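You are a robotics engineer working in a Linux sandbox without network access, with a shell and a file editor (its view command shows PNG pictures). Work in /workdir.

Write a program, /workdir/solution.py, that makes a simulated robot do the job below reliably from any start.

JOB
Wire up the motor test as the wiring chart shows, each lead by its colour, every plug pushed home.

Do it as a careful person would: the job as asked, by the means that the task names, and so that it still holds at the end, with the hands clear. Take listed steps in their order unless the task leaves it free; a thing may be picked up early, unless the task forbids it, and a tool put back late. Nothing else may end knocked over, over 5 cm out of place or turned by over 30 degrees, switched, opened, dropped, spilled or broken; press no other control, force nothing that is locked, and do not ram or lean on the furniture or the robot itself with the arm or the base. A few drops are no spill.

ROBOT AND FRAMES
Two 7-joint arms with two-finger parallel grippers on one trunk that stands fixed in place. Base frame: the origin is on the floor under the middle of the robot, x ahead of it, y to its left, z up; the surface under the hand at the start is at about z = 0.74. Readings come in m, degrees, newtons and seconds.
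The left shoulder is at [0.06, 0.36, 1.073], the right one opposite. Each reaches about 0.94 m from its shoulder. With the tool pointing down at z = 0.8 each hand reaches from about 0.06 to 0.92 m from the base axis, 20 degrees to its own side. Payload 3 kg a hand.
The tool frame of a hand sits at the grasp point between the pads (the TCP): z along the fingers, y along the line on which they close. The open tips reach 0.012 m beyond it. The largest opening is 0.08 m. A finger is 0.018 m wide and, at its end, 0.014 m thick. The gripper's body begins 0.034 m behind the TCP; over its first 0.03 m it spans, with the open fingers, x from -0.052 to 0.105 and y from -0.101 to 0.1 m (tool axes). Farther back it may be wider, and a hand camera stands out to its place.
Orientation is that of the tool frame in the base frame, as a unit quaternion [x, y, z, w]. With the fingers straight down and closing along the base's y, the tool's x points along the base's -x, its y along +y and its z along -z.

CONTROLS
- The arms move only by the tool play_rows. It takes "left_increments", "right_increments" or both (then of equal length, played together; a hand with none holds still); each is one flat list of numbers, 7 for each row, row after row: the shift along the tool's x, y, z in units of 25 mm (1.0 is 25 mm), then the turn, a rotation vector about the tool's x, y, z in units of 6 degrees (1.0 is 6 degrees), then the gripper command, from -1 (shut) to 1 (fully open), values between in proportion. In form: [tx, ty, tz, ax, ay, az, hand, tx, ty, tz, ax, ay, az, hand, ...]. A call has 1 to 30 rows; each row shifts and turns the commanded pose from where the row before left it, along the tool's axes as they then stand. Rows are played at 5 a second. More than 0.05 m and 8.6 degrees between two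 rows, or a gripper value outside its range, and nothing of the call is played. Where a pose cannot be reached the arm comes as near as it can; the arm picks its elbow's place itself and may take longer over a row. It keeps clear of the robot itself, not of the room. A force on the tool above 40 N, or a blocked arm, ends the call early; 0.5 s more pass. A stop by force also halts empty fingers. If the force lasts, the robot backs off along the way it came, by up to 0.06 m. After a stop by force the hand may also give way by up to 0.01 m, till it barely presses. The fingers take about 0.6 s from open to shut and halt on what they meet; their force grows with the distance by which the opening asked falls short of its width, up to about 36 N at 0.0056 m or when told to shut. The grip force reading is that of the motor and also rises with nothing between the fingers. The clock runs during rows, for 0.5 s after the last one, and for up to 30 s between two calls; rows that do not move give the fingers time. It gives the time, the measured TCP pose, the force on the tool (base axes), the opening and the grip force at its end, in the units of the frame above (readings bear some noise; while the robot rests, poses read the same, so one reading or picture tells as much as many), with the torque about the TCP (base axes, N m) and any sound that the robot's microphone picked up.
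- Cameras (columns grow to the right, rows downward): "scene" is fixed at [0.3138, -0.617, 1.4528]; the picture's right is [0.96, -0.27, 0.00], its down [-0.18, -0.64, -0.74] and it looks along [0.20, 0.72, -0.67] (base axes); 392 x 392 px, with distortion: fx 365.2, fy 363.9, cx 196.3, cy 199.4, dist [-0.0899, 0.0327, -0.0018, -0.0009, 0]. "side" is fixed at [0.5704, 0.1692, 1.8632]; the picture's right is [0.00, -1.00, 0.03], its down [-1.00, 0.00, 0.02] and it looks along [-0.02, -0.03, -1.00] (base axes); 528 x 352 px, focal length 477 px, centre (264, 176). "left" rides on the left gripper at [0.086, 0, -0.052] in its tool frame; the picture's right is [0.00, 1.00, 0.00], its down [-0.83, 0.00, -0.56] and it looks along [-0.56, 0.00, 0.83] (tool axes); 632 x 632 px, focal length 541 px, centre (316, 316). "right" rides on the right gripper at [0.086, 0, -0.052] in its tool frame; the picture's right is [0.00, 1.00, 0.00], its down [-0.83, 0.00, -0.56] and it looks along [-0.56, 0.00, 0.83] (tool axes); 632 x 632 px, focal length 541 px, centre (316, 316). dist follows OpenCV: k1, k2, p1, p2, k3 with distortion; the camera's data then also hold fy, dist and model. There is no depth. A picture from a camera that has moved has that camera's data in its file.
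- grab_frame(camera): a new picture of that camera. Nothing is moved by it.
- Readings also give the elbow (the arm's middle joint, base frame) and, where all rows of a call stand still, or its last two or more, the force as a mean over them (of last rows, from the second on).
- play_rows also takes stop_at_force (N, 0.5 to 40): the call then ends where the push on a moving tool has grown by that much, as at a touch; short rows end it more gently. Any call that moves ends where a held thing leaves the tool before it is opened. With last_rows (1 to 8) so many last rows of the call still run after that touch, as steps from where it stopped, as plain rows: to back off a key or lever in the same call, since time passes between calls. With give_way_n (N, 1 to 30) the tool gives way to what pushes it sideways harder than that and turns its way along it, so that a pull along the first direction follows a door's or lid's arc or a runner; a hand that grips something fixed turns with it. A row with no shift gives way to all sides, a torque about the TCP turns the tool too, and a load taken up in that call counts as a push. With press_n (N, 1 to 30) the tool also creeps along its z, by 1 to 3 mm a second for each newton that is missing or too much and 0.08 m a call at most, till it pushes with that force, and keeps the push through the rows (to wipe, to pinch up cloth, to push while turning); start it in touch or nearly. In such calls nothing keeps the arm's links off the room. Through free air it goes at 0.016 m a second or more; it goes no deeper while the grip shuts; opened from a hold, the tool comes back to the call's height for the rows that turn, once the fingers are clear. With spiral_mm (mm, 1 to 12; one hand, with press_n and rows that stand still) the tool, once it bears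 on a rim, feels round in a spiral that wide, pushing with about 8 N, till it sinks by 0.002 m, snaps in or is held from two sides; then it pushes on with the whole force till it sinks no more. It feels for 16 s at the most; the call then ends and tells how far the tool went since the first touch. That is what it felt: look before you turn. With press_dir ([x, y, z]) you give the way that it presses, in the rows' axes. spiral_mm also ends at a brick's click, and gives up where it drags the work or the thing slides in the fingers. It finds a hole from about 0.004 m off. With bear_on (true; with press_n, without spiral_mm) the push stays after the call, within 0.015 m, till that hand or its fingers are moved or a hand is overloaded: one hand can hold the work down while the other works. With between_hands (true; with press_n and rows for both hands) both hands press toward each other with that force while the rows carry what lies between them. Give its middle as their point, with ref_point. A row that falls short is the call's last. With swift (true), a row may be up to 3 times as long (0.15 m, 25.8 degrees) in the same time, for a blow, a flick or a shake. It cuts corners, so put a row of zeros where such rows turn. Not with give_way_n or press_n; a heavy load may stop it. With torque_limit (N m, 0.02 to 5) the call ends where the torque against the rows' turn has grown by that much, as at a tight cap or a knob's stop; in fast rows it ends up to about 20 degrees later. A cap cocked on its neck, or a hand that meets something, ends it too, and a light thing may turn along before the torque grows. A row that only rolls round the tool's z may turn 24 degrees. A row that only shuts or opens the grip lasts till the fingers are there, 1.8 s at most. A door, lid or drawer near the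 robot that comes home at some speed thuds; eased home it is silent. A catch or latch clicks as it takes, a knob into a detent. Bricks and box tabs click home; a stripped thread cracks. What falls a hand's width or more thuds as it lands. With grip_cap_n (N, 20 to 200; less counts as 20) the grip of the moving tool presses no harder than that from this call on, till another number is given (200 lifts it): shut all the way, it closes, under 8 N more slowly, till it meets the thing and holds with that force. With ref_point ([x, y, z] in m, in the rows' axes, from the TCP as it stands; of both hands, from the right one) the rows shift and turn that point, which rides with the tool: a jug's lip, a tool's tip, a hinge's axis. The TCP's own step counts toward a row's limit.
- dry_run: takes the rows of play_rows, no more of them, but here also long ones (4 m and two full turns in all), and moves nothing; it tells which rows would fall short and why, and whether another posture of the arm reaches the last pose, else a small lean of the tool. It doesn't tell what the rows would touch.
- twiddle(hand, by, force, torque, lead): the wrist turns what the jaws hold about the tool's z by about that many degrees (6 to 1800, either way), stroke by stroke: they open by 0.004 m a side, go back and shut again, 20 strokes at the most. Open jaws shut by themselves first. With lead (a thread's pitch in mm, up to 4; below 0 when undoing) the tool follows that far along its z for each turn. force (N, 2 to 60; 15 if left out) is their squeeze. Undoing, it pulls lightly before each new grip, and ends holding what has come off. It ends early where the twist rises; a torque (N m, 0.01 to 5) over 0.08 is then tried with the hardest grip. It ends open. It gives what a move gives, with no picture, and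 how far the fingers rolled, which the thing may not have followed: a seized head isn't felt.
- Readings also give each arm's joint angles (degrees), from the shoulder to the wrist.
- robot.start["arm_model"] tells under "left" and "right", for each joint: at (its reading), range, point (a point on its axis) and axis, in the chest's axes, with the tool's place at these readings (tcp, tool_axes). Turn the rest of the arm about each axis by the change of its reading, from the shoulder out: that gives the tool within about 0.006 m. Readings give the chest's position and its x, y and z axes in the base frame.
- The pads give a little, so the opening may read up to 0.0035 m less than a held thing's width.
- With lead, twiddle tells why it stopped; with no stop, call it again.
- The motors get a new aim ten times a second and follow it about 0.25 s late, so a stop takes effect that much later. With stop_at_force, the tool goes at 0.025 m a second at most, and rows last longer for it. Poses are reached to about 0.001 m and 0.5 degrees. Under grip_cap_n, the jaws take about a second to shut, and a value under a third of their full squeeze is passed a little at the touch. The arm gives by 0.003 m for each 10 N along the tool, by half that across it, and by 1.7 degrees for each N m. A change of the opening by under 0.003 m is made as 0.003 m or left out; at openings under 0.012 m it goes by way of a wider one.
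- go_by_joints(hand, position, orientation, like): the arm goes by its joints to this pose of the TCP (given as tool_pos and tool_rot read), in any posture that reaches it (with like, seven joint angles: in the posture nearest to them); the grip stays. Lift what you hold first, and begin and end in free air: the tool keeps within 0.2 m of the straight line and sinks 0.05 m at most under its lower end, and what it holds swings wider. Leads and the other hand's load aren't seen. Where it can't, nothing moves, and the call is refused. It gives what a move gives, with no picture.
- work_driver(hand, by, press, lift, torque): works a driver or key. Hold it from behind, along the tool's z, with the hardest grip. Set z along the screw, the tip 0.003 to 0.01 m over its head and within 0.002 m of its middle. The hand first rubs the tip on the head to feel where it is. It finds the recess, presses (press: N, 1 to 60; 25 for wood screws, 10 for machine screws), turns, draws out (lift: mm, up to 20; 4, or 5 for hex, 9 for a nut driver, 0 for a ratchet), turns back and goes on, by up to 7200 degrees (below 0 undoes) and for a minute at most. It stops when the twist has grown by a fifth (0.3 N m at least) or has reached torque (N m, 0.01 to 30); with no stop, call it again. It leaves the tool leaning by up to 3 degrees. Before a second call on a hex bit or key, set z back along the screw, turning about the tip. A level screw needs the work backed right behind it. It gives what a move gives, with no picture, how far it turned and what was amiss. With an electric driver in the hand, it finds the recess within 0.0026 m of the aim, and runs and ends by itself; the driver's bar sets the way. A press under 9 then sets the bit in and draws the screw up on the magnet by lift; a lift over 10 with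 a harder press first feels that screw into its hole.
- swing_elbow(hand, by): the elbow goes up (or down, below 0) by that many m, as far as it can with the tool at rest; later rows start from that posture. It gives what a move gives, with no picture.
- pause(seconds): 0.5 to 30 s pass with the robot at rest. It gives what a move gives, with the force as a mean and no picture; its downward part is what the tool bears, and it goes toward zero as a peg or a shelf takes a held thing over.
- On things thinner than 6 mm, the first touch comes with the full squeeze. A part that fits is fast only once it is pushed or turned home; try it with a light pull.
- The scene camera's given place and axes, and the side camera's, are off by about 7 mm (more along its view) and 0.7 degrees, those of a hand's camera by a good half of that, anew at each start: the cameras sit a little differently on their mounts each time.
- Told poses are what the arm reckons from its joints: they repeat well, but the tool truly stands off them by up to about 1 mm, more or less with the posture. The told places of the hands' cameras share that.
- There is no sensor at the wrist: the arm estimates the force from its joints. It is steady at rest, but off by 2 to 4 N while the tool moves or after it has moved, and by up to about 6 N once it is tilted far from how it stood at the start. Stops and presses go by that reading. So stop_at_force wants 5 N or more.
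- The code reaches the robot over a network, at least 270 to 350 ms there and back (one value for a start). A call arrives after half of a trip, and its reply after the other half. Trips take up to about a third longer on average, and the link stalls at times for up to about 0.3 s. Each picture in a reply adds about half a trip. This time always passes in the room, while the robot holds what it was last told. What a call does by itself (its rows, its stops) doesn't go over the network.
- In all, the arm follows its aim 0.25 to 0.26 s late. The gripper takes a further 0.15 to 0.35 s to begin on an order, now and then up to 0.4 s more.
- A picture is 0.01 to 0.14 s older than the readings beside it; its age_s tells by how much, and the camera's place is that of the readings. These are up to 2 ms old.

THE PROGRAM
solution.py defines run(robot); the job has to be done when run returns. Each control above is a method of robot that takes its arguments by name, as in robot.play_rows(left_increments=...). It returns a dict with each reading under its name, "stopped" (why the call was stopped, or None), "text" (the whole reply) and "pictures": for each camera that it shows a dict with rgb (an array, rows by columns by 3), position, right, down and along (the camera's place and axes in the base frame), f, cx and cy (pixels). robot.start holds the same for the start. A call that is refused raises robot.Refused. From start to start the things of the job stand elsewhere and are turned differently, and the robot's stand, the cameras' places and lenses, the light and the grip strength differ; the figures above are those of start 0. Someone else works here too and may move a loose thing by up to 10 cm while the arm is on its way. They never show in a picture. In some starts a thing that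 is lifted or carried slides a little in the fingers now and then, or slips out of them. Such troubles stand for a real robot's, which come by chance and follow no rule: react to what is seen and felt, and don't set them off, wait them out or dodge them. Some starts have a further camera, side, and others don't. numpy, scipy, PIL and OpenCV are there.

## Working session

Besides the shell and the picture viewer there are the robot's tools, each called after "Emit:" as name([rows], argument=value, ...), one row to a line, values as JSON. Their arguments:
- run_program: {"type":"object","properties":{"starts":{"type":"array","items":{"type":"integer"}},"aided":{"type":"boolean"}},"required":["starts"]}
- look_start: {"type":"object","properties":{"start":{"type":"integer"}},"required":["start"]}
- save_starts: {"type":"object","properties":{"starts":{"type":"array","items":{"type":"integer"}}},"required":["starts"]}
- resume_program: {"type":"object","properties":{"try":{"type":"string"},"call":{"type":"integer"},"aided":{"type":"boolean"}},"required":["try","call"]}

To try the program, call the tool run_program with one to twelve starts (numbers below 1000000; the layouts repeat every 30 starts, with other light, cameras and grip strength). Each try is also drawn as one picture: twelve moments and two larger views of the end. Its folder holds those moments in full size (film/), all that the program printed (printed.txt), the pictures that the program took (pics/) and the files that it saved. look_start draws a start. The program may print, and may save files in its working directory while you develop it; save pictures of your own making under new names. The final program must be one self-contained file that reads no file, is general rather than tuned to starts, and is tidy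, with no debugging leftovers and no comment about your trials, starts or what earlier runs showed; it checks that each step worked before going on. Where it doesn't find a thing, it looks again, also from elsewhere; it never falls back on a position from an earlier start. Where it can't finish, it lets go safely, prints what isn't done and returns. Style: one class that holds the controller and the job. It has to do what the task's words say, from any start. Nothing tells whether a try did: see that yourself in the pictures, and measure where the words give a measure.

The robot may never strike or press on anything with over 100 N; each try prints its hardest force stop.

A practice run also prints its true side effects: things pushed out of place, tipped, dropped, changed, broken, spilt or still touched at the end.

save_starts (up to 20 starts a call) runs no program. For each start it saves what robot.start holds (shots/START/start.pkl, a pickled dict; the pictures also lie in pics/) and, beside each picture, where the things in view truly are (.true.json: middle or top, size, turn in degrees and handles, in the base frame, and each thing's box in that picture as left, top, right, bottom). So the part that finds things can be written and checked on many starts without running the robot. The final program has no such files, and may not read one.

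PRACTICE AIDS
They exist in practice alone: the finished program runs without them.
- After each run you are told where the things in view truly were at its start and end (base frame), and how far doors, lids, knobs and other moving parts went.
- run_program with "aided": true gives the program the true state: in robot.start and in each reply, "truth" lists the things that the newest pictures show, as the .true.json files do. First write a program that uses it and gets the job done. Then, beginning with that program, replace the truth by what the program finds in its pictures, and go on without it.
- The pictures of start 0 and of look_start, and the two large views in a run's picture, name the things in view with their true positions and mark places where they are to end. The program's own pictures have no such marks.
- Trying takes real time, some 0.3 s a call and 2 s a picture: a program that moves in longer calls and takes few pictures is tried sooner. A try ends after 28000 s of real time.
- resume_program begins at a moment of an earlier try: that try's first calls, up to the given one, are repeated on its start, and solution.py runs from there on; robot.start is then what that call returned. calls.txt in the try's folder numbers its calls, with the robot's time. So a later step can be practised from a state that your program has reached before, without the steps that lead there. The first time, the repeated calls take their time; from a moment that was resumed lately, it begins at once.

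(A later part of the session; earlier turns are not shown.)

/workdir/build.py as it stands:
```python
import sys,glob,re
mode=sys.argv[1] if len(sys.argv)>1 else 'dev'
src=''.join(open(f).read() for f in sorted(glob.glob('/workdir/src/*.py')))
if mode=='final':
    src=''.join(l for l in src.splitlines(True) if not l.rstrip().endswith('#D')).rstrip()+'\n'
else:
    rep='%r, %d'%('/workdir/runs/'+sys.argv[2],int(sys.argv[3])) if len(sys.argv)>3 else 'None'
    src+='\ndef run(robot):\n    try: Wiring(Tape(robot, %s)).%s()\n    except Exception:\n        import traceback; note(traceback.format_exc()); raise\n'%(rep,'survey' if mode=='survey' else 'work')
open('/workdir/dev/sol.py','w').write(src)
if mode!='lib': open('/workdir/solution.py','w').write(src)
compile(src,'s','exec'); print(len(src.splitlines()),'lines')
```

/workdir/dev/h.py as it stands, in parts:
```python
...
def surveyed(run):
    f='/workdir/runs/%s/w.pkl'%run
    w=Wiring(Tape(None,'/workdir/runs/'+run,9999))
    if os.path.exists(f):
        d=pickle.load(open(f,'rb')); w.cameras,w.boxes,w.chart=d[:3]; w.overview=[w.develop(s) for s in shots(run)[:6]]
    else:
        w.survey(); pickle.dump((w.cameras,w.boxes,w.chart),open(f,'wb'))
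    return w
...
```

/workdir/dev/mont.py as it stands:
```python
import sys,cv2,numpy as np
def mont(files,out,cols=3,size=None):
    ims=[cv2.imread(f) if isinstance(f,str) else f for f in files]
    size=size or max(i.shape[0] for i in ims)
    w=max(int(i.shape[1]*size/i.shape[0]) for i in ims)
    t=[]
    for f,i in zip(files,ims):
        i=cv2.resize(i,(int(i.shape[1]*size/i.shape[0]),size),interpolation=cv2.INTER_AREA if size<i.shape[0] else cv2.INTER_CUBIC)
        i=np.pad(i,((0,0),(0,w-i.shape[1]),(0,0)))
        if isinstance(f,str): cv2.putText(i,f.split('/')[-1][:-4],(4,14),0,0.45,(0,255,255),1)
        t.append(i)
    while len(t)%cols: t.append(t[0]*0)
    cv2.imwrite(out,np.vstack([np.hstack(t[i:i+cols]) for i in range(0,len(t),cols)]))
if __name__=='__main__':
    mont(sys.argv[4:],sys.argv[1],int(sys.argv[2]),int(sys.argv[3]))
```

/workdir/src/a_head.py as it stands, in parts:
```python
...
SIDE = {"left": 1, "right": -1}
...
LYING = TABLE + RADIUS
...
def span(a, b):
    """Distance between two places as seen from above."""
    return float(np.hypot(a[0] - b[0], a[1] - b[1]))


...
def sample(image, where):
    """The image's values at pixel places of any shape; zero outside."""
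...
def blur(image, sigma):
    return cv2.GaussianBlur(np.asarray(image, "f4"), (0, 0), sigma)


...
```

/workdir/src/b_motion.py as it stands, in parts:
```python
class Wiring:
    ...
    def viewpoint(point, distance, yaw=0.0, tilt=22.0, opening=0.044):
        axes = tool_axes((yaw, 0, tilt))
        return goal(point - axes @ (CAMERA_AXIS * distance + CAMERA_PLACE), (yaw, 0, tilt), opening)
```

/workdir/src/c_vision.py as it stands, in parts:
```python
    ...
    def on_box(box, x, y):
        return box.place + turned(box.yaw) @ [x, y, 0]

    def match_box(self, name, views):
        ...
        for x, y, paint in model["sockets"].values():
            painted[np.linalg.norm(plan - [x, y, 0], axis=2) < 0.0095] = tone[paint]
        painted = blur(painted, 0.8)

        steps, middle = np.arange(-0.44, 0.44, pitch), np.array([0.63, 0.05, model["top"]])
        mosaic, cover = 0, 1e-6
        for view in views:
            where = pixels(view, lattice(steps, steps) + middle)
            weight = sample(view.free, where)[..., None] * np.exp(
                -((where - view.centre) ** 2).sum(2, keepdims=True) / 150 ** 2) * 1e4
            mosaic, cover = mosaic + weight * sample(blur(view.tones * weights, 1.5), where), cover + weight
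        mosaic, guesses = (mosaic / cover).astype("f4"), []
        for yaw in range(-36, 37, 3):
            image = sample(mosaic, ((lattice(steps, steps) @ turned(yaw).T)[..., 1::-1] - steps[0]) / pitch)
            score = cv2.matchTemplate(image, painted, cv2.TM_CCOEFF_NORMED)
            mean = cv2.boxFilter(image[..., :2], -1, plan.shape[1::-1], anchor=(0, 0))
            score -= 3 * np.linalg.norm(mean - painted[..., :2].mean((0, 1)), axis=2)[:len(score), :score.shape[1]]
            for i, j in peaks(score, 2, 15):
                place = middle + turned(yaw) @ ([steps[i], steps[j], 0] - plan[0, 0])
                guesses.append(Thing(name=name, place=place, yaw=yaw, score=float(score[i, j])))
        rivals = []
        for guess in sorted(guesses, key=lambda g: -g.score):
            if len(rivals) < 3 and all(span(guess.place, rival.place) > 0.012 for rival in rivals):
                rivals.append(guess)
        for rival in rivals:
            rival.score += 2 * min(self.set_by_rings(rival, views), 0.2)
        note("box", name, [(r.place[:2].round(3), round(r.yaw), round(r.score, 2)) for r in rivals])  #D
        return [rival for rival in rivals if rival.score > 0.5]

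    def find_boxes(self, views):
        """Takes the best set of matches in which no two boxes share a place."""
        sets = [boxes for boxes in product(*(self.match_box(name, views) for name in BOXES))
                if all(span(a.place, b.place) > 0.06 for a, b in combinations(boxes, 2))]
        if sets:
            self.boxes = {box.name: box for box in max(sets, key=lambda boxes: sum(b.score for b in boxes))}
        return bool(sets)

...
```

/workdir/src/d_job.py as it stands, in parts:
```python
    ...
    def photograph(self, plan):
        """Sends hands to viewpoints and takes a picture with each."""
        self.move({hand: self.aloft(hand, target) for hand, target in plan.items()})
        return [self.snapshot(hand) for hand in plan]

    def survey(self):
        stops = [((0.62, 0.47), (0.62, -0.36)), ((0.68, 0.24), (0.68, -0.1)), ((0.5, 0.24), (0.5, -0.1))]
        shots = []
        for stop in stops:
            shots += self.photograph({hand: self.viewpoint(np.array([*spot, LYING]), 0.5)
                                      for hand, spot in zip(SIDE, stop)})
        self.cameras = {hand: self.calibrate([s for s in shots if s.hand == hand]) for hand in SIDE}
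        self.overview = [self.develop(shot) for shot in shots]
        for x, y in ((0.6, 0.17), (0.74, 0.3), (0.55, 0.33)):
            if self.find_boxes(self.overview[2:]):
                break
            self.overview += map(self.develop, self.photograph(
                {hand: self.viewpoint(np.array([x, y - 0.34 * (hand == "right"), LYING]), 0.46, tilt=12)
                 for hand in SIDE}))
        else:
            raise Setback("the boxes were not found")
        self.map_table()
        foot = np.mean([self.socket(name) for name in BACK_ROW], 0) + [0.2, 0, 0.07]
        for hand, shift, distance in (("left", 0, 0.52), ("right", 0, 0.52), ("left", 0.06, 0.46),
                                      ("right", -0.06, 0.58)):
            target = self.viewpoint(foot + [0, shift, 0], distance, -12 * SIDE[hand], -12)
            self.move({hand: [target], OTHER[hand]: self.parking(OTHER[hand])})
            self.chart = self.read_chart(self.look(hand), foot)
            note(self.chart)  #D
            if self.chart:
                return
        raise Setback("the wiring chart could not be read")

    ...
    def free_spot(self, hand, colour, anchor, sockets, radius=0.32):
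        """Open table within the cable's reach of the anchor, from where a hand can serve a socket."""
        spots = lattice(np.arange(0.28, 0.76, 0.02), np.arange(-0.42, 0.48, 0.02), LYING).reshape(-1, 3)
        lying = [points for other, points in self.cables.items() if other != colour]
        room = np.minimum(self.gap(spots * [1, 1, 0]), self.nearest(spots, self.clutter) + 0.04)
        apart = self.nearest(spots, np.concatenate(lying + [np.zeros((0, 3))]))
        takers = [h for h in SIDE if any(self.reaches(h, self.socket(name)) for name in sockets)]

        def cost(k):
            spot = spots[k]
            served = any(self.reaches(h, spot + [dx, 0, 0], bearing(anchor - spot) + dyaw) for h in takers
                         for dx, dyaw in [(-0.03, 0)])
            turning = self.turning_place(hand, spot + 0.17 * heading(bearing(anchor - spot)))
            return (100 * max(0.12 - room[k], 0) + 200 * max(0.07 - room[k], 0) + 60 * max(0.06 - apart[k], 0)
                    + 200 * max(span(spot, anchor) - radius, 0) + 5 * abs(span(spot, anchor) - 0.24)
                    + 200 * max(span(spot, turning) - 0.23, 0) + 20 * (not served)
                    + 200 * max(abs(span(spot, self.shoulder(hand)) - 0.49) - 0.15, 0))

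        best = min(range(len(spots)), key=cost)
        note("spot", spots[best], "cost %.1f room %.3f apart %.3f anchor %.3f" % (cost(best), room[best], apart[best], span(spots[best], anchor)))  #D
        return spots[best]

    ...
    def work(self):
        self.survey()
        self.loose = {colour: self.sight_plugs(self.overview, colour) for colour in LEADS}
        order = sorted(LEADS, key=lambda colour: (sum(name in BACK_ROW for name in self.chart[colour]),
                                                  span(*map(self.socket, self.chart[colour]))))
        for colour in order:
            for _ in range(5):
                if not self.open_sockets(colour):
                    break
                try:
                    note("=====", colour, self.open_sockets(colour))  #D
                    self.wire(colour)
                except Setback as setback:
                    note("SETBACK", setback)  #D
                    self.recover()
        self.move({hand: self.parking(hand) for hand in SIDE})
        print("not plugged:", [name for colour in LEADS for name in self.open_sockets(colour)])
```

View /workdir/v/a.png

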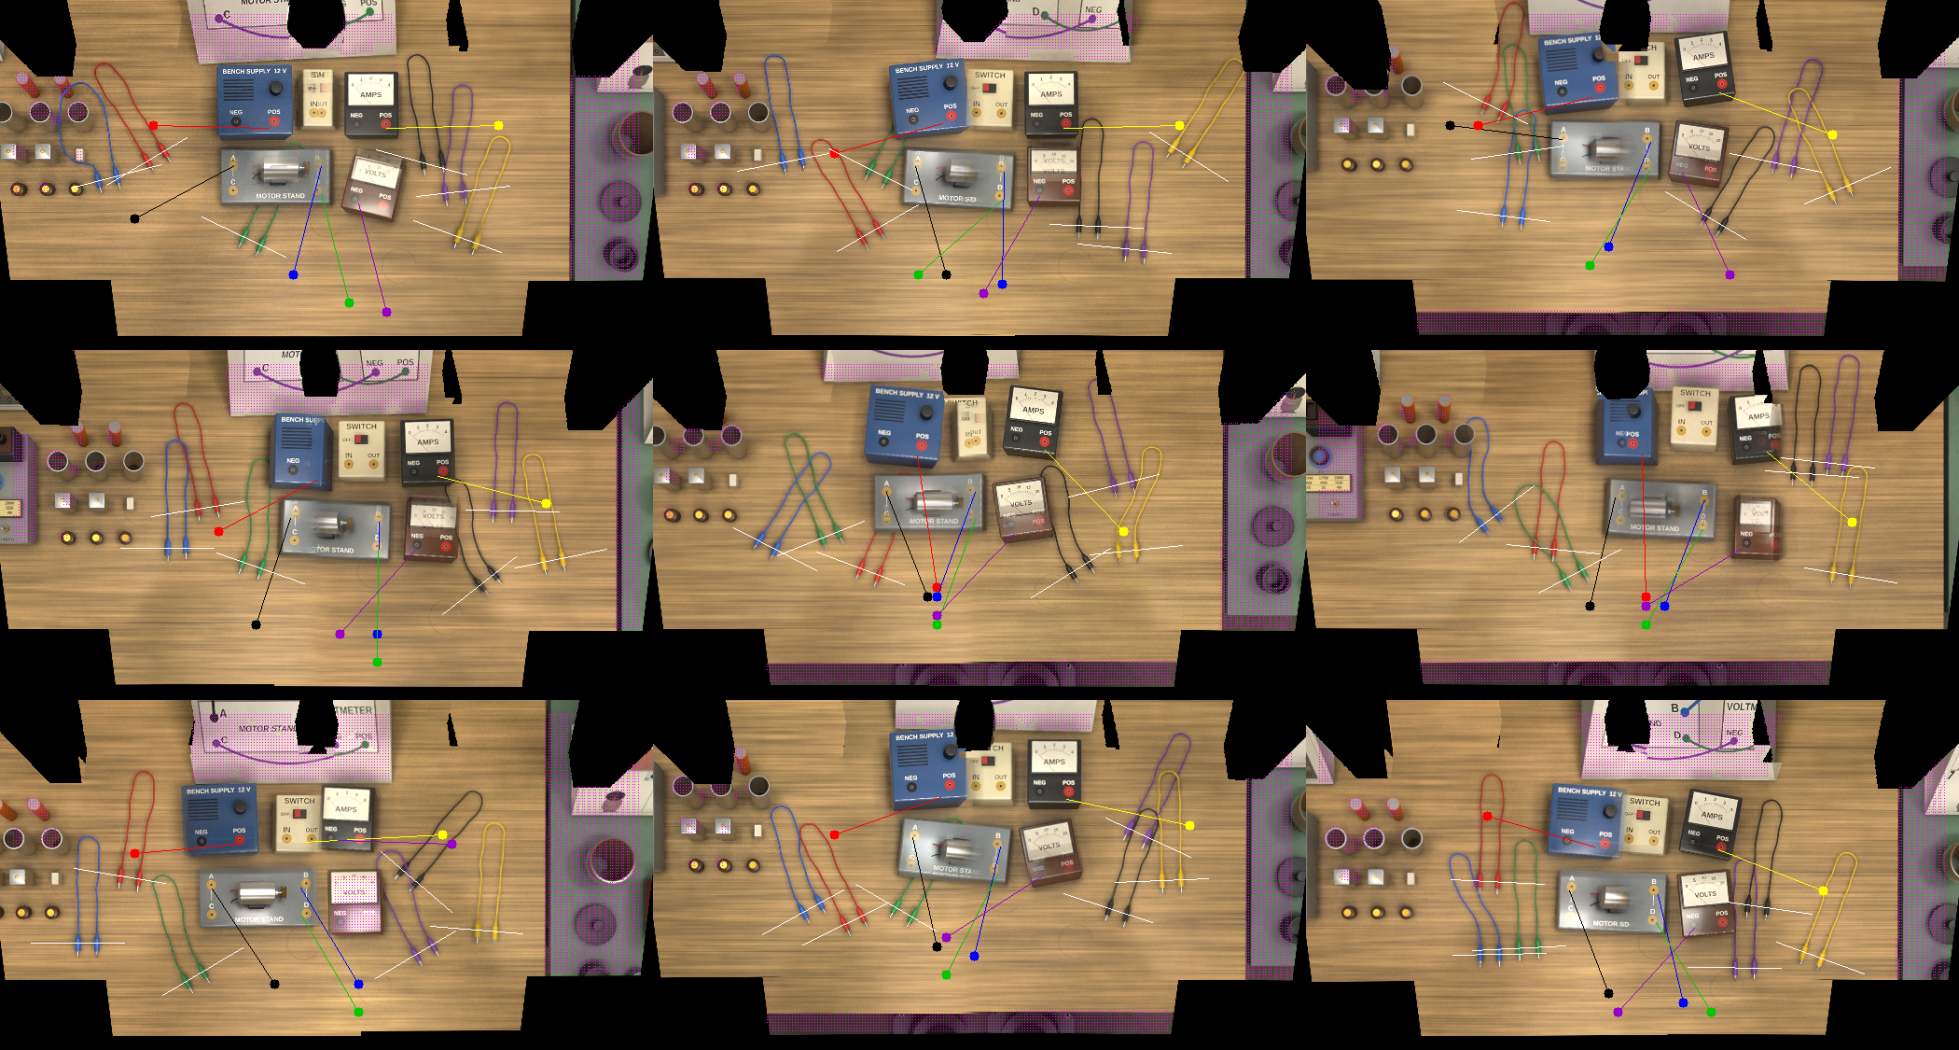

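```bash
cd /workdir; grep -h 'box [av]' runs/013_start6/log.txt | cut -c1-200; python3 - <<'E'
f='src/c_vision.py'; s=open(f).read()
s=s.replace('''            weight = sample(view.free, where)[..., None] * np.exp(
                -((where - view.centre) ** 2).sum(2, keepdims=True) / 150 ** 2) * 1e4
''','''            glare = sample(blur(view.tones[..., 2], 5), where)
            weight = 1e4 * (sample(view.free, where) * np.exp(
                -((where - view.centre) ** 2).sum(2) / 250 ** 2 - 6 * glare))[..., None]
''').replace("if len(rivals) < 3 and all(span(guess.place, rival.place) > 0.012","if len(rivals) < 3 and all(span(guess.place, rival.place) > 0.03")
s=s.replace('''                if all(span(a.place, b.place) > 0.06 for a, b in combinations(boxes, 2))]''','''                if all(span(self.on_box(a, 0.03, 0), self.on_box(b, 0.03, 0)) > 0.08
                       for a, b in combinations(boxes, 2))]''')
open(f,'w').write(s)
f='src/d_job.py'; s=open(f).read()
s=s.replace("self.find_boxes(self.overview[2:])","self.find_boxes(self.overview)")
open(f,'w').write(s)
E
python3 build.py lib; rm runs/013*/w.pkl; cd dev; python3 - <<'E' | grep 'box' | sed 's/((\[[^]]*\]), //g' | awk '{$1="";$2="";$3="";printf "%s%s", $0, (NR%5?" ":"\n")}' | tr -d '[]' | cut -c1-260
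from h import *
for s in range(10): surveyed('013_start%d'%s)
E
```

```text
  9    9 box ammeter [(([ 0.647, -0.002]), -3, 1.29), (([0.99 , 0.225]), -33, 0.77), (([ 0.633, -0.005]), 27, 0.8)]
  9    9 box voltmeter [(([ 0.647, -0.002]), -3, 0.79), (([ 0.414, -0.028]), 3, 0.36), (([ 0.415, -0.014]), -9, 0.34)]
1212 lines
   supply 0, 0.88), 0, -0.05), -27, -0.09)    switch 0, 1.33), 36, 0.51), -36, 0.46)    ammeter 0, 1.33), -27, 0.48), 27, 0.42)    voltmeter -14, 0.88), 36, 0.47), 0, 0.82)    stand 0, 0.99), 34, 0.54), 3, 0.29)
   supply 7, 0.89), 6, -0.14), -36, -0.17)    switch -2, 1.33), -36, 0.58), 36, 0.49)    ammeter 2, 1.3), 1, 0.92), -27, 0.46)    voltmeter 1, 1.09), 24, 0.6), 2, 0.82)    stand -3, 0.93), -18, 0.28), -3, 0.26)
   supply 9, 0.88), -36, -0.11), 18, -0.11)    switch 0, 1.29), -36, 0.58), 30, 0.42)    ammeter 8, 1.32), -7, 0.98), 9, 0.56)    voltmeter -7, 1.1), 18, 0.62), 8, 0.85)    stand -1, 0.99), 21, 0.25), 3, 0.24)
   supply -5, 0.88), -6, -0.18), 36, -0.2)    switch -5, 1.29), 36, 0.54), -36, 0.55)    ammeter 2, 1.34), -4, 0.96), -24, 0.43)    voltmeter -4, 1.22), -24, 0.56), 27, 0.57)    stand -2, 0.93), -6, 0.35), 3, 0.28)
   supply -5, 0.84), -24, -0.09), 3, -0.18)    switch 1, 1.32), -36, 0.54), -9, 0.48)    ammeter -7, 1.33), 11, 0.91), -30, 0.43)    voltmeter 11, 1.1), 33, 0.61), -36, 0.54)    stand 1, 0.97), 30, 0.44), -3, 0.25)
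   supply -1, 0.83), -36, -0.12), -6, -0.18)    switch -3, 1.23), -36, 0.55), 36, 0.54)    ammeter 5, 1.25), -1, 0.86), -24, 0.45)    voltmeter -1, 1.21), -27, 0.6), 21, 0.56)    stand -3, 1.1), -6, 0.27), 0, 0.25)
   supply 2, 0.86), -27, 0.18), 9, -0.21)    switch 0, 1.33), -36, 0.58), 36, 0.5)    ammeter -2, 1.34), -33, 0.77), 24, 0.4)    voltmeter -30, 0.51), -2, 0.86), 0, 0.63)    stand 1, 1.01), -36, 0.38), 24, 0.38)
   supply 4, 0.87), 18, -0.1), -36, -0.12)    switch 0, 1.29), -36, 0.58), -15, 0.44)    ammeter 0, 1.27), 11, 0.95), -24, 0.39)    voltmeter 11, 1.08), 36, 0.58), 0, 0.79)    stand -6, 1.01), 9, 0.25), -18, 0.25)
   supply -3, 0.83), -18, -0.13), 33, -0.15)    switch -5, 1.3), 36, 0.55), -36, 0.46)    ammeter -11, 1.34), 6, 0.94), -24, 0.42)    voltmeter 6, 0.92), 33, 0.64), -11, 0.85)    stand -2, 0.76), -3, 0.3), 3, 0.27)
   supply -3, 0.92), -21, -0.13), 36, -0.16)    switch 0, 1.32), -36, 0.62), -12, 0.4)    ammeter 1, 1.33), -2, 0.93), -24, 0.43)    voltmeter -2, 1.23), -27, 0.59), 24, 0.57)    stand 1, 1.03), -12, 0.24), 0, 0.24)
```

```bash
cd /workdir; python3 - <<'E'
f='src/d_job.py'; s=open(f).read()
s=s.replace('''        stops = [((0.62, 0.47), (0.62, -0.36)), ((0.68, 0.24), (0.68, -0.1)), ((0.5, 0.24), (0.5, -0.1))]
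        shots = []
        for stop in stops:
            shots += self.photograph({hand: self.viewpoint(np.array([*spot, LYING]), 0.5)
                                      for hand, spot in zip(SIDE, stop)})
''','''        shots = []
        for x, ys, tilt in ((0.62, (0.47, -0.36), 22), (0.68, (0.24, -0.1), 22), (0.53, (0.2, -0.14), 3)):
            shots += self.photograph({hand: self.viewpoint(np.array([x, y, LYING]), 0.5, tilt=tilt)
                                      for hand, y in zip(SIDE, ys)})
''').replace("np.arange(0.28, 0.76, 0.02)","np.arange(0.3, 0.76, 0.02)")
s=s.replace('''        for colour in order:
''','''        order = order[:2]  #D
        for colour in order:
''')
open(f,'w').write(s)
E
python3 build.py dev
```

```text
1212 lines
```

Emit:
run_program(starts=[0,6,3], aided=true)

```text
start 0: the program ran to its end; ended at 259 s after 130 calls; force stops 0; side effects: none; picture: runs/014_start0/film.png
truly, at the start (base frame, m): red lead middle [0.726, 0.484, 0.742]; red plug middle [0.602, 0.433, 0.746], turned -59.0 degrees; red plug middle [0.623, 0.399, 0.746], turned -59.0 degrees; yellow lead middle [0.561, -0.293, 0.742]; yellow plug middle [0.443, -0.228, 0.746], turned -110.0 degrees; yellow plug middle [0.429, -0.266, 0.746], turned -110.0 degrees; blue lead middle [0.673, 0.565, 0.752]; blue plug middle [0.559, 0.538, 0.746], turned -76.0 degrees; blue plug middle [0.569, 0.499, 0.746], turned -76.0 degrees; black lead middle [0.733, -0.154, 0.742]; black plug middle [0.599, -0.154, 0.746], turned -81.0 degrees; black plug middle [0.605, -0.194, 0.746], turned -81.0 degrees; green lead middle [0.551, 0.154, 0.742]; green plug middle [0.44, 0.23, 0.746], turned -116.0 degrees; green plug middle [0.423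, 0.193, 0.746], turned -116.0 degrees; purple lead middle [0.667, -0.231, 0.742]
truly, at the end (base frame, m): red lead middle [0.726, 0.484, 0.742]; red plug middle [0.602, 0.433, 0.746], turned -59.0 degrees; red plug middle [0.623, 0.399, 0.746], turned -59.0 degrees; yellow lead middle [0.56, -0.292, 0.742]; yellow plug middle [0.441, -0.228, 0.746], turned -107.0 degrees; yellow plug middle [0.429, -0.266, 0.746], turned -111.0 degrees; blue lead middle [0.673, 0.565, 0.752]; blue plug middle [0.559, 0.538, 0.746], turned -76.0 degrees; blue plug middle [0.569, 0.499, 0.746], turned -76.0 degrees; black lead middle [0.733, -0.154, 0.742]; black plug middle [0.599, -0.154, 0.746], turned -81.0 degrees; black plug middle [0.605, -0.194, 0.746], turned -81.0 degrees; green lead middle [0.505, -0.017, 0.797]; green plug middle [0.533, 0.06, 0.783], turned -36.0 degrees; green plug middle [0.5, -0.072, 0.803], turned 3.0 degrees; purple lead middle [0.513, 0.088, 0.799]
not plugged: ['supply NEG', 'stand A', 'supply POS', 'switch IN', 'switch OUT', 'ammeter POS', 'ammeter NEG', 'stand B']

start 6: the program ran to its end; ended at 544 s after 281 calls; force stops 0; side effects: none; picture: runs/014_start6/film.png
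truly, at the start (base frame, m): red lead middle [0.696, 0.452, 0.742]; red plug middle [0.568, 0.493, 0.746], turned -99.0 degrees; red plug middle [0.562, 0.453, 0.746], turned -99.0 degrees; yellow lead middle [0.584, -0.304, 0.742]; yellow plug middle [0.454, -0.273, 0.746], turned -95.0 degrees; yellow plug middle [0.45, -0.313, 0.746], turned -95.0 degrees; blue lead middle [0.557, 0.562, 0.742]; blue plug middle [0.424, 0.582, 0.746], turned -90.0 degrees; blue plug middle [0.424, 0.542, 0.746], turned -90.0 degrees; black lead middle [0.672, -0.212, 0.742]; black plug middle [0.583, -0.112, 0.746], turned -130.0 degrees; black plug middle [0.557, -0.143, 0.746], turned -130.0 degrees; green lead middle [0.477, 0.378, 0.742]; green plug middle [0.344, 0.348, 0.746], turned -59.0 degrees; green plug middle [0.365, 0.313, 0.746], turned -59.0 degrees; purple lead middle [0.532, -0.109, 0.745]
truly, at the end (base frame, m): red lead middle [0.696, 0.452, 0.742]; red plug middle [0.568, 0.493, 0.746], turned -99.0 degrees; red plug middle [0.562, 0.453, 0.746], turned -99.0 degrees; yellow lead middle [0.585, -0.302, 0.742]; yellow plug middle [0.454, -0.271, 0.746], turned -93.0 degrees; yellow plug middle [0.45, -0.313, 0.746], turned -95.0 degrees; blue lead middle [0.557, 0.562, 0.742]; blue plug middle [0.424, 0.582, 0.746], turned -90.0 degrees; blue plug middle [0.424, 0.542, 0.746], turned -90.0 degrees; black lead middle [0.672, -0.212, 0.742]; black plug middle [0.583, -0.112, 0.746], turned -130.0 degrees; black plug middle [0.557, -0.143, 0.746], turned -130.0 degrees; green lead middle [0.425, -0.043, 0.774]; green plug middle [0.398, -0.183, 0.746], turned 104.0 degrees; green plug middle [0.487, 0.103, 0.783], turned -35.0 degrees; purple lead middle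 [0.433, -0.094, 0.77]
not plugged: ['supply NEG', 'stand A', 'supply POS', 'switch IN', 'switch OUT', 'ammeter POS', 'ammeter NEG', 'stand B', 'voltmeter POS', 'stand C', 'voltmeter NEG']

start 3: the program ran to its end; ended at 666 s after 328 calls; force stops 0; side effects: none; picture: runs/014_start3/film.png
truly, at the start (base frame, m): red lead middle [0.737, 0.339, 0.743]; red plug middle [0.604, 0.328, 0.746], turned -81.0 degrees; red plug middle [0.612, 0.289, 0.746], turned -77.0 degrees; yellow lead middle [0.63, -0.406, 0.742]; yellow plug middle [0.496, -0.414, 0.746], turned -78.0 degrees; yellow plug middle [0.504, -0.453, 0.746], turned -78.0 degrees; blue lead middle [0.654, 0.375, 0.743]; blue plug middle [0.519, 0.394, 0.746], turned -90.0 degrees; blue plug middle [0.524, 0.354, 0.746], turned -88.0 degrees; black lead middle [0.579, -0.244, 0.742]; black plug middle [0.447, -0.278, 0.746], turned -51.0 degrees; black plug middle [0.472, -0.309, 0.746], turned -51.0 degrees; green lead middle [0.614, 0.198, 0.742]; green plug middle [0.491, 0.234, 0.746], turned -109.0 degrees; green plug middle [0.477, 0.195, 0.746], turned -109.0 degrees; purple lead middle [0.739, -0.331, 0.742]
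truly, at the end (base frame, m): red lead middle [0.737, 0.339, 0.743]; red plug middle [0.604, 0.328, 0.746], turned -81.0 degrees; red plug middle [0.612, 0.289, 0.746], turned -77.0 degrees; yellow lead middle [0.63, -0.406, 0.742]; yellow plug middle [0.496, -0.414, 0.746], turned -78.0 degrees; yellow plug middle [0.504, -0.453, 0.746], turned -78.0 degrees; blue lead middle [0.654, 0.375, 0.743]; blue plug middle [0.519, 0.394, 0.746], turned -90.0 degrees; blue plug middle [0.524, 0.354, 0.746], turned -88.0 degrees; black lead middle [0.57, -0.232, 0.742]; black plug middle [0.443, -0.28, 0.746], turned -34.0 degrees; black plug middle [0.472, -0.309, 0.746], turned -51.0 degrees; green lead middle [0.49, -0.13, 0.803]; green plug middle [0.397, -0.141, 0.801], turned 147.0 degrees; green plug middle [0.524, -0.059, 0.783], turned 21.0 degrees; purple lead middle [0.463, 0.159, 0.775]
not plugged: ['supply NEG', 'stand A', 'supply POS', 'switch IN', 'switch OUT', 'ammeter POS', 'ammeter NEG', 'stand B', 'voltmeter NEG']
```

```bash
cd /workdir; grep -v '   move\|box \|dots\|chart\|{.bla' runs/014_start0/log.txt | cut -c1-210 | head -70
```

```text
  9   12 calibrate left [-2.13 -0.92 -1.4  -0.02] 0.44 [1.02 0.99 0.98] [114.  94.  64.]
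  9   12 calibrate right [ 0.63 -0.95 -3.33 -0.38] 0.42 [1.02 1.   0.98] [124. 101.  70.]
 11   22 ===== green ['stand D', 'voltmeter POS']
 13   34 grasp green left [0.4429 0.2287 0.755 ] [-25.   0.   0.] cost 1.6 score 0.85 [0.4429 0.2287 0.7458] 155 TRUE [([0.44, 0.23, 0.746], -206.0, 90), ([0.423, 0.193, 0.746], -206.0, 90)]
 16   40    fingers left 0 0.0106 35.9
 16   40 spot [ 0.34  -0.08   0.746] cost 0.0 room 0.132 apart 0.166 anchor 0.239
 19   48 hang [ 0.3092 -0.0364  1.2203] TRUE [([0.307, -0.034, 1.212], -239.0, 98), ([0.347, -0.071, 0.763], -71.0, 25)]
 21   53 held 1 score 0.90 sides 0.75 face 1.00 front [11.6 -0.3  7.6] slant 97.7 TRUE [[3.4, 0.6, 9.2, -96.0, 133]]
 23   58    fingers right 0 0.0022 36.0
 24   60    fingers left 0.03 0.0294 0.0
 26   63 held 1 score 0.99 sides 0.96 face 1.00 front [-1.4  0.9 21.9] slant -1.2 TRUE [[-1.1, 1.3, 11.4, -96.0, 133]]
 27   66    fingers left 0 0.0112 35.9
 28   67    fingers right 0.026 0.0262 0.0
 31   73 held 1 score 0.94 sides 0.86 face 1.00 front [-2.2  0.2 23. ] slant -1.1 TRUE [[-0.1, 0.1, 12.6, -126.0, 3]]
 31   73 ring stand D [-0.3  1.1  0. ] 0.30
 33   76 held 1 score 0.96 sides 0.89 face 1.00 front [-2.4 -0.  22.8] slant -0.2 TRUE [[-0.4, 0.1, 12.5, -127.0, 2]]
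 33   76 ring stand D [0.3 0.2 0. ] 0.30
 35   79 peck (0, 0) start [0.2 0.1 3.1] end [ 1.1  1.1 -3.9] depth 3.9 F [1.2 2.4 4.2]
 36   82 press 26 True depth 14.6 [0.5348 0.0619 0.7584] F [-6.5  8.  25.1] w 0.0112
 37   83 relax depth 14.6 F [0.3 3.3 4.8]
 38   85    fingers left 0.024 0.024 0.2
 39   88 ===== green ['voltmeter POS']
 43   95 grasp green right [ 0.2621 -0.1033  0.755 ] [38.  0.  0.] cost 1.0 score 0.94 [ 0.2621 -0.1033  0.7458] -142 TRUE [([0.533, 0.06, 0.783], -126.0, 1), ([0.259, -0.106, 0.746], 39.0, 90)]
 46  100    fingers right 0 0.0106 35.9
 48  106 held 1 score 0.83 sides 0.57 face 1.00 front [12.2 -1.   9. ] slant 91.3 TRUE [[3.0, -0.8, 9.0, -59.0, 125]]
 50  110    fingers left 0 0.0022 36.3
 51  112    fingers right 0.03 0.0294 0.2
 53  116 held 1 score 0.97 sides 0.93 face 1.00 front [ 0.6  2.1 20.7] slant -4.5 TRUE [[0.9, 2.2, 10.8, -60.0, 125]]
 55  117 held 1 score 1.00 sides 1.00 face 1.00 front [-1.1  0.4 22.3] slant 1.4 TRUE [[-0.7, 0.3, 11.8, -60.0, 125]]
 56  120    fingers right 0 0.0112 36.4
 57  122    fingers left 0.026 0.0262 0.0
 60  127 held 1 score 0.81 sides 0.53 face 1.00 front [-0.8  0.1 23.7] slant 2.9 TRUE [[0.6, -0.1, 12.9, -90.0, 3]]
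 60  127 ring voltmeter POS [-0.1 -0.5  0. ] 0.28
 62  130 held 1 score 0.79 sides 0.72 face 0.83 front [-1.3  0.1 22.8] slant 4.6 TRUE [[-0.3, -0.7, 12.1, -90.0, 1]]
 62  130 ring voltmeter POS [ 0.9 -0.1  0. ] 0.24
 65  135 peck (0, 0) start [-0.5 -0.3  3. ] end [ 1.  -0.4 -4.2] depth 4.2 F [-0.1 -1.5  3.6]
 66  137 press 26 True depth 13.6 [ 0.5014 -0.0734  0.7774] F [-4.1 -5.9 25.3] w 0.0112
 67  139 relax depth 13.4 F [ 1.6 -1.3  4.7]
 68  140    fingers right 0.024 0.024 0.1
 69  142 ===== purple ['stand C', 'voltmeter NEG']
 71  146 grasp purple right [ 0.5408 -0.2414  0.7551] [7. 0. 0.] cost 1.9 score 0.89 [ 0.5408 -0.2414  0.7459] -173 TRUE []
 74  152    fingers right 0 0.0102 36.2
 74  152 spot [0.32  0.12  0.746] cost 0.0 room 0.190 apart 0.115 anchor 0.238
 77  160 hang [0.2934 0.0741 1.2202] TRUE []
 79  166 held 1 score 0.86 sides 0.64 face 1.00 front [14.  -1.1  8.2] slant 90.8 TRUE []
 81  170    fingers left 0 0.0022 35.7
 82  172    fingers right 0.03 0.0304 0.1
 84  175 held 1 score 1.00 sides 1.00 face 1.00 front [-3.9 -1.3 21.1] slant -3.4 TRUE []
 86  177 held 1 score 0.97 sides 0.93 face 1.00 front [ 0.4  0.1 20.1] slant -0.1 TRUE []
 87  179    fingers right 0 0.0112 35.8
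 88  181    fingers left 0.026 0.0262 0.1
 91  186 held 1 score 0.81 sides 0.70 face 0.89 front [ 0.4 -0.2 21.5] slant 0.9 TRUE []
 91  186 ring voltmeter NEG [-0.9  0.6  0. ] 0.21
 93  188 held 1 score 0.77 sides 0.58 face 0.89 front [ 0.3 -0.6 21.2] slant 2.5 TRUE []
 93  188 ring voltmeter NEG [ 0.2 -0.4  0. ] 0.22
 95  192 peck (0, 0) start [0.1 0.2 3.3] end [ 0.1 -0.8 -4.6] depth 4.6 F [-1.8 -1.4  5.8]
 96  195 press 26 True depth 14.8 [ 0.513  -0.0195  0.7762] F [-8.7 -5.6 27.2] w 0.0112
 97  196 relax depth 14.8 F [-1.8  0.2  4.7]
 98  198    fingers right 0.024 0.0243 0.0
 99  200 ===== purple ['stand C']
103  208 grasp purple left [0.3286 0.1321 0.7551] [-42.   0.   0.] cost 0.9 score 0.96 [0.3286 0.1321 0.7459] 138 TRUE []
106  213    fingers left 0 0.0106 36.2
108  219 held 1 score 0.84 sides 0.82 face 0.85 front [11.5 -0.   7.1] slant 91.5 TRUE []
110  223    fingers right 0 0.0022 35.6
111  225    fingers left 0.03 0.0294 0.1
113  228 held 1 score 0.93 sides 0.82 face 1.00 front [-0.4  0.5 19.7] slant -3.6 TRUE []
115  230 held 1 score 0.93 sides 0.82 face 1.00 front [ 0.5 -0.6 21.2] slant -2.2 TRUE []
116  232    fingers left 0 0.0109 36.2
117  234    fingers right 0.026 0.0262 0.0
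120  241 held 1 score 0.77 sides 0.43 face 1.00 front [ 0.3 -0.  21.3] slant -0.5 TRUE []
```

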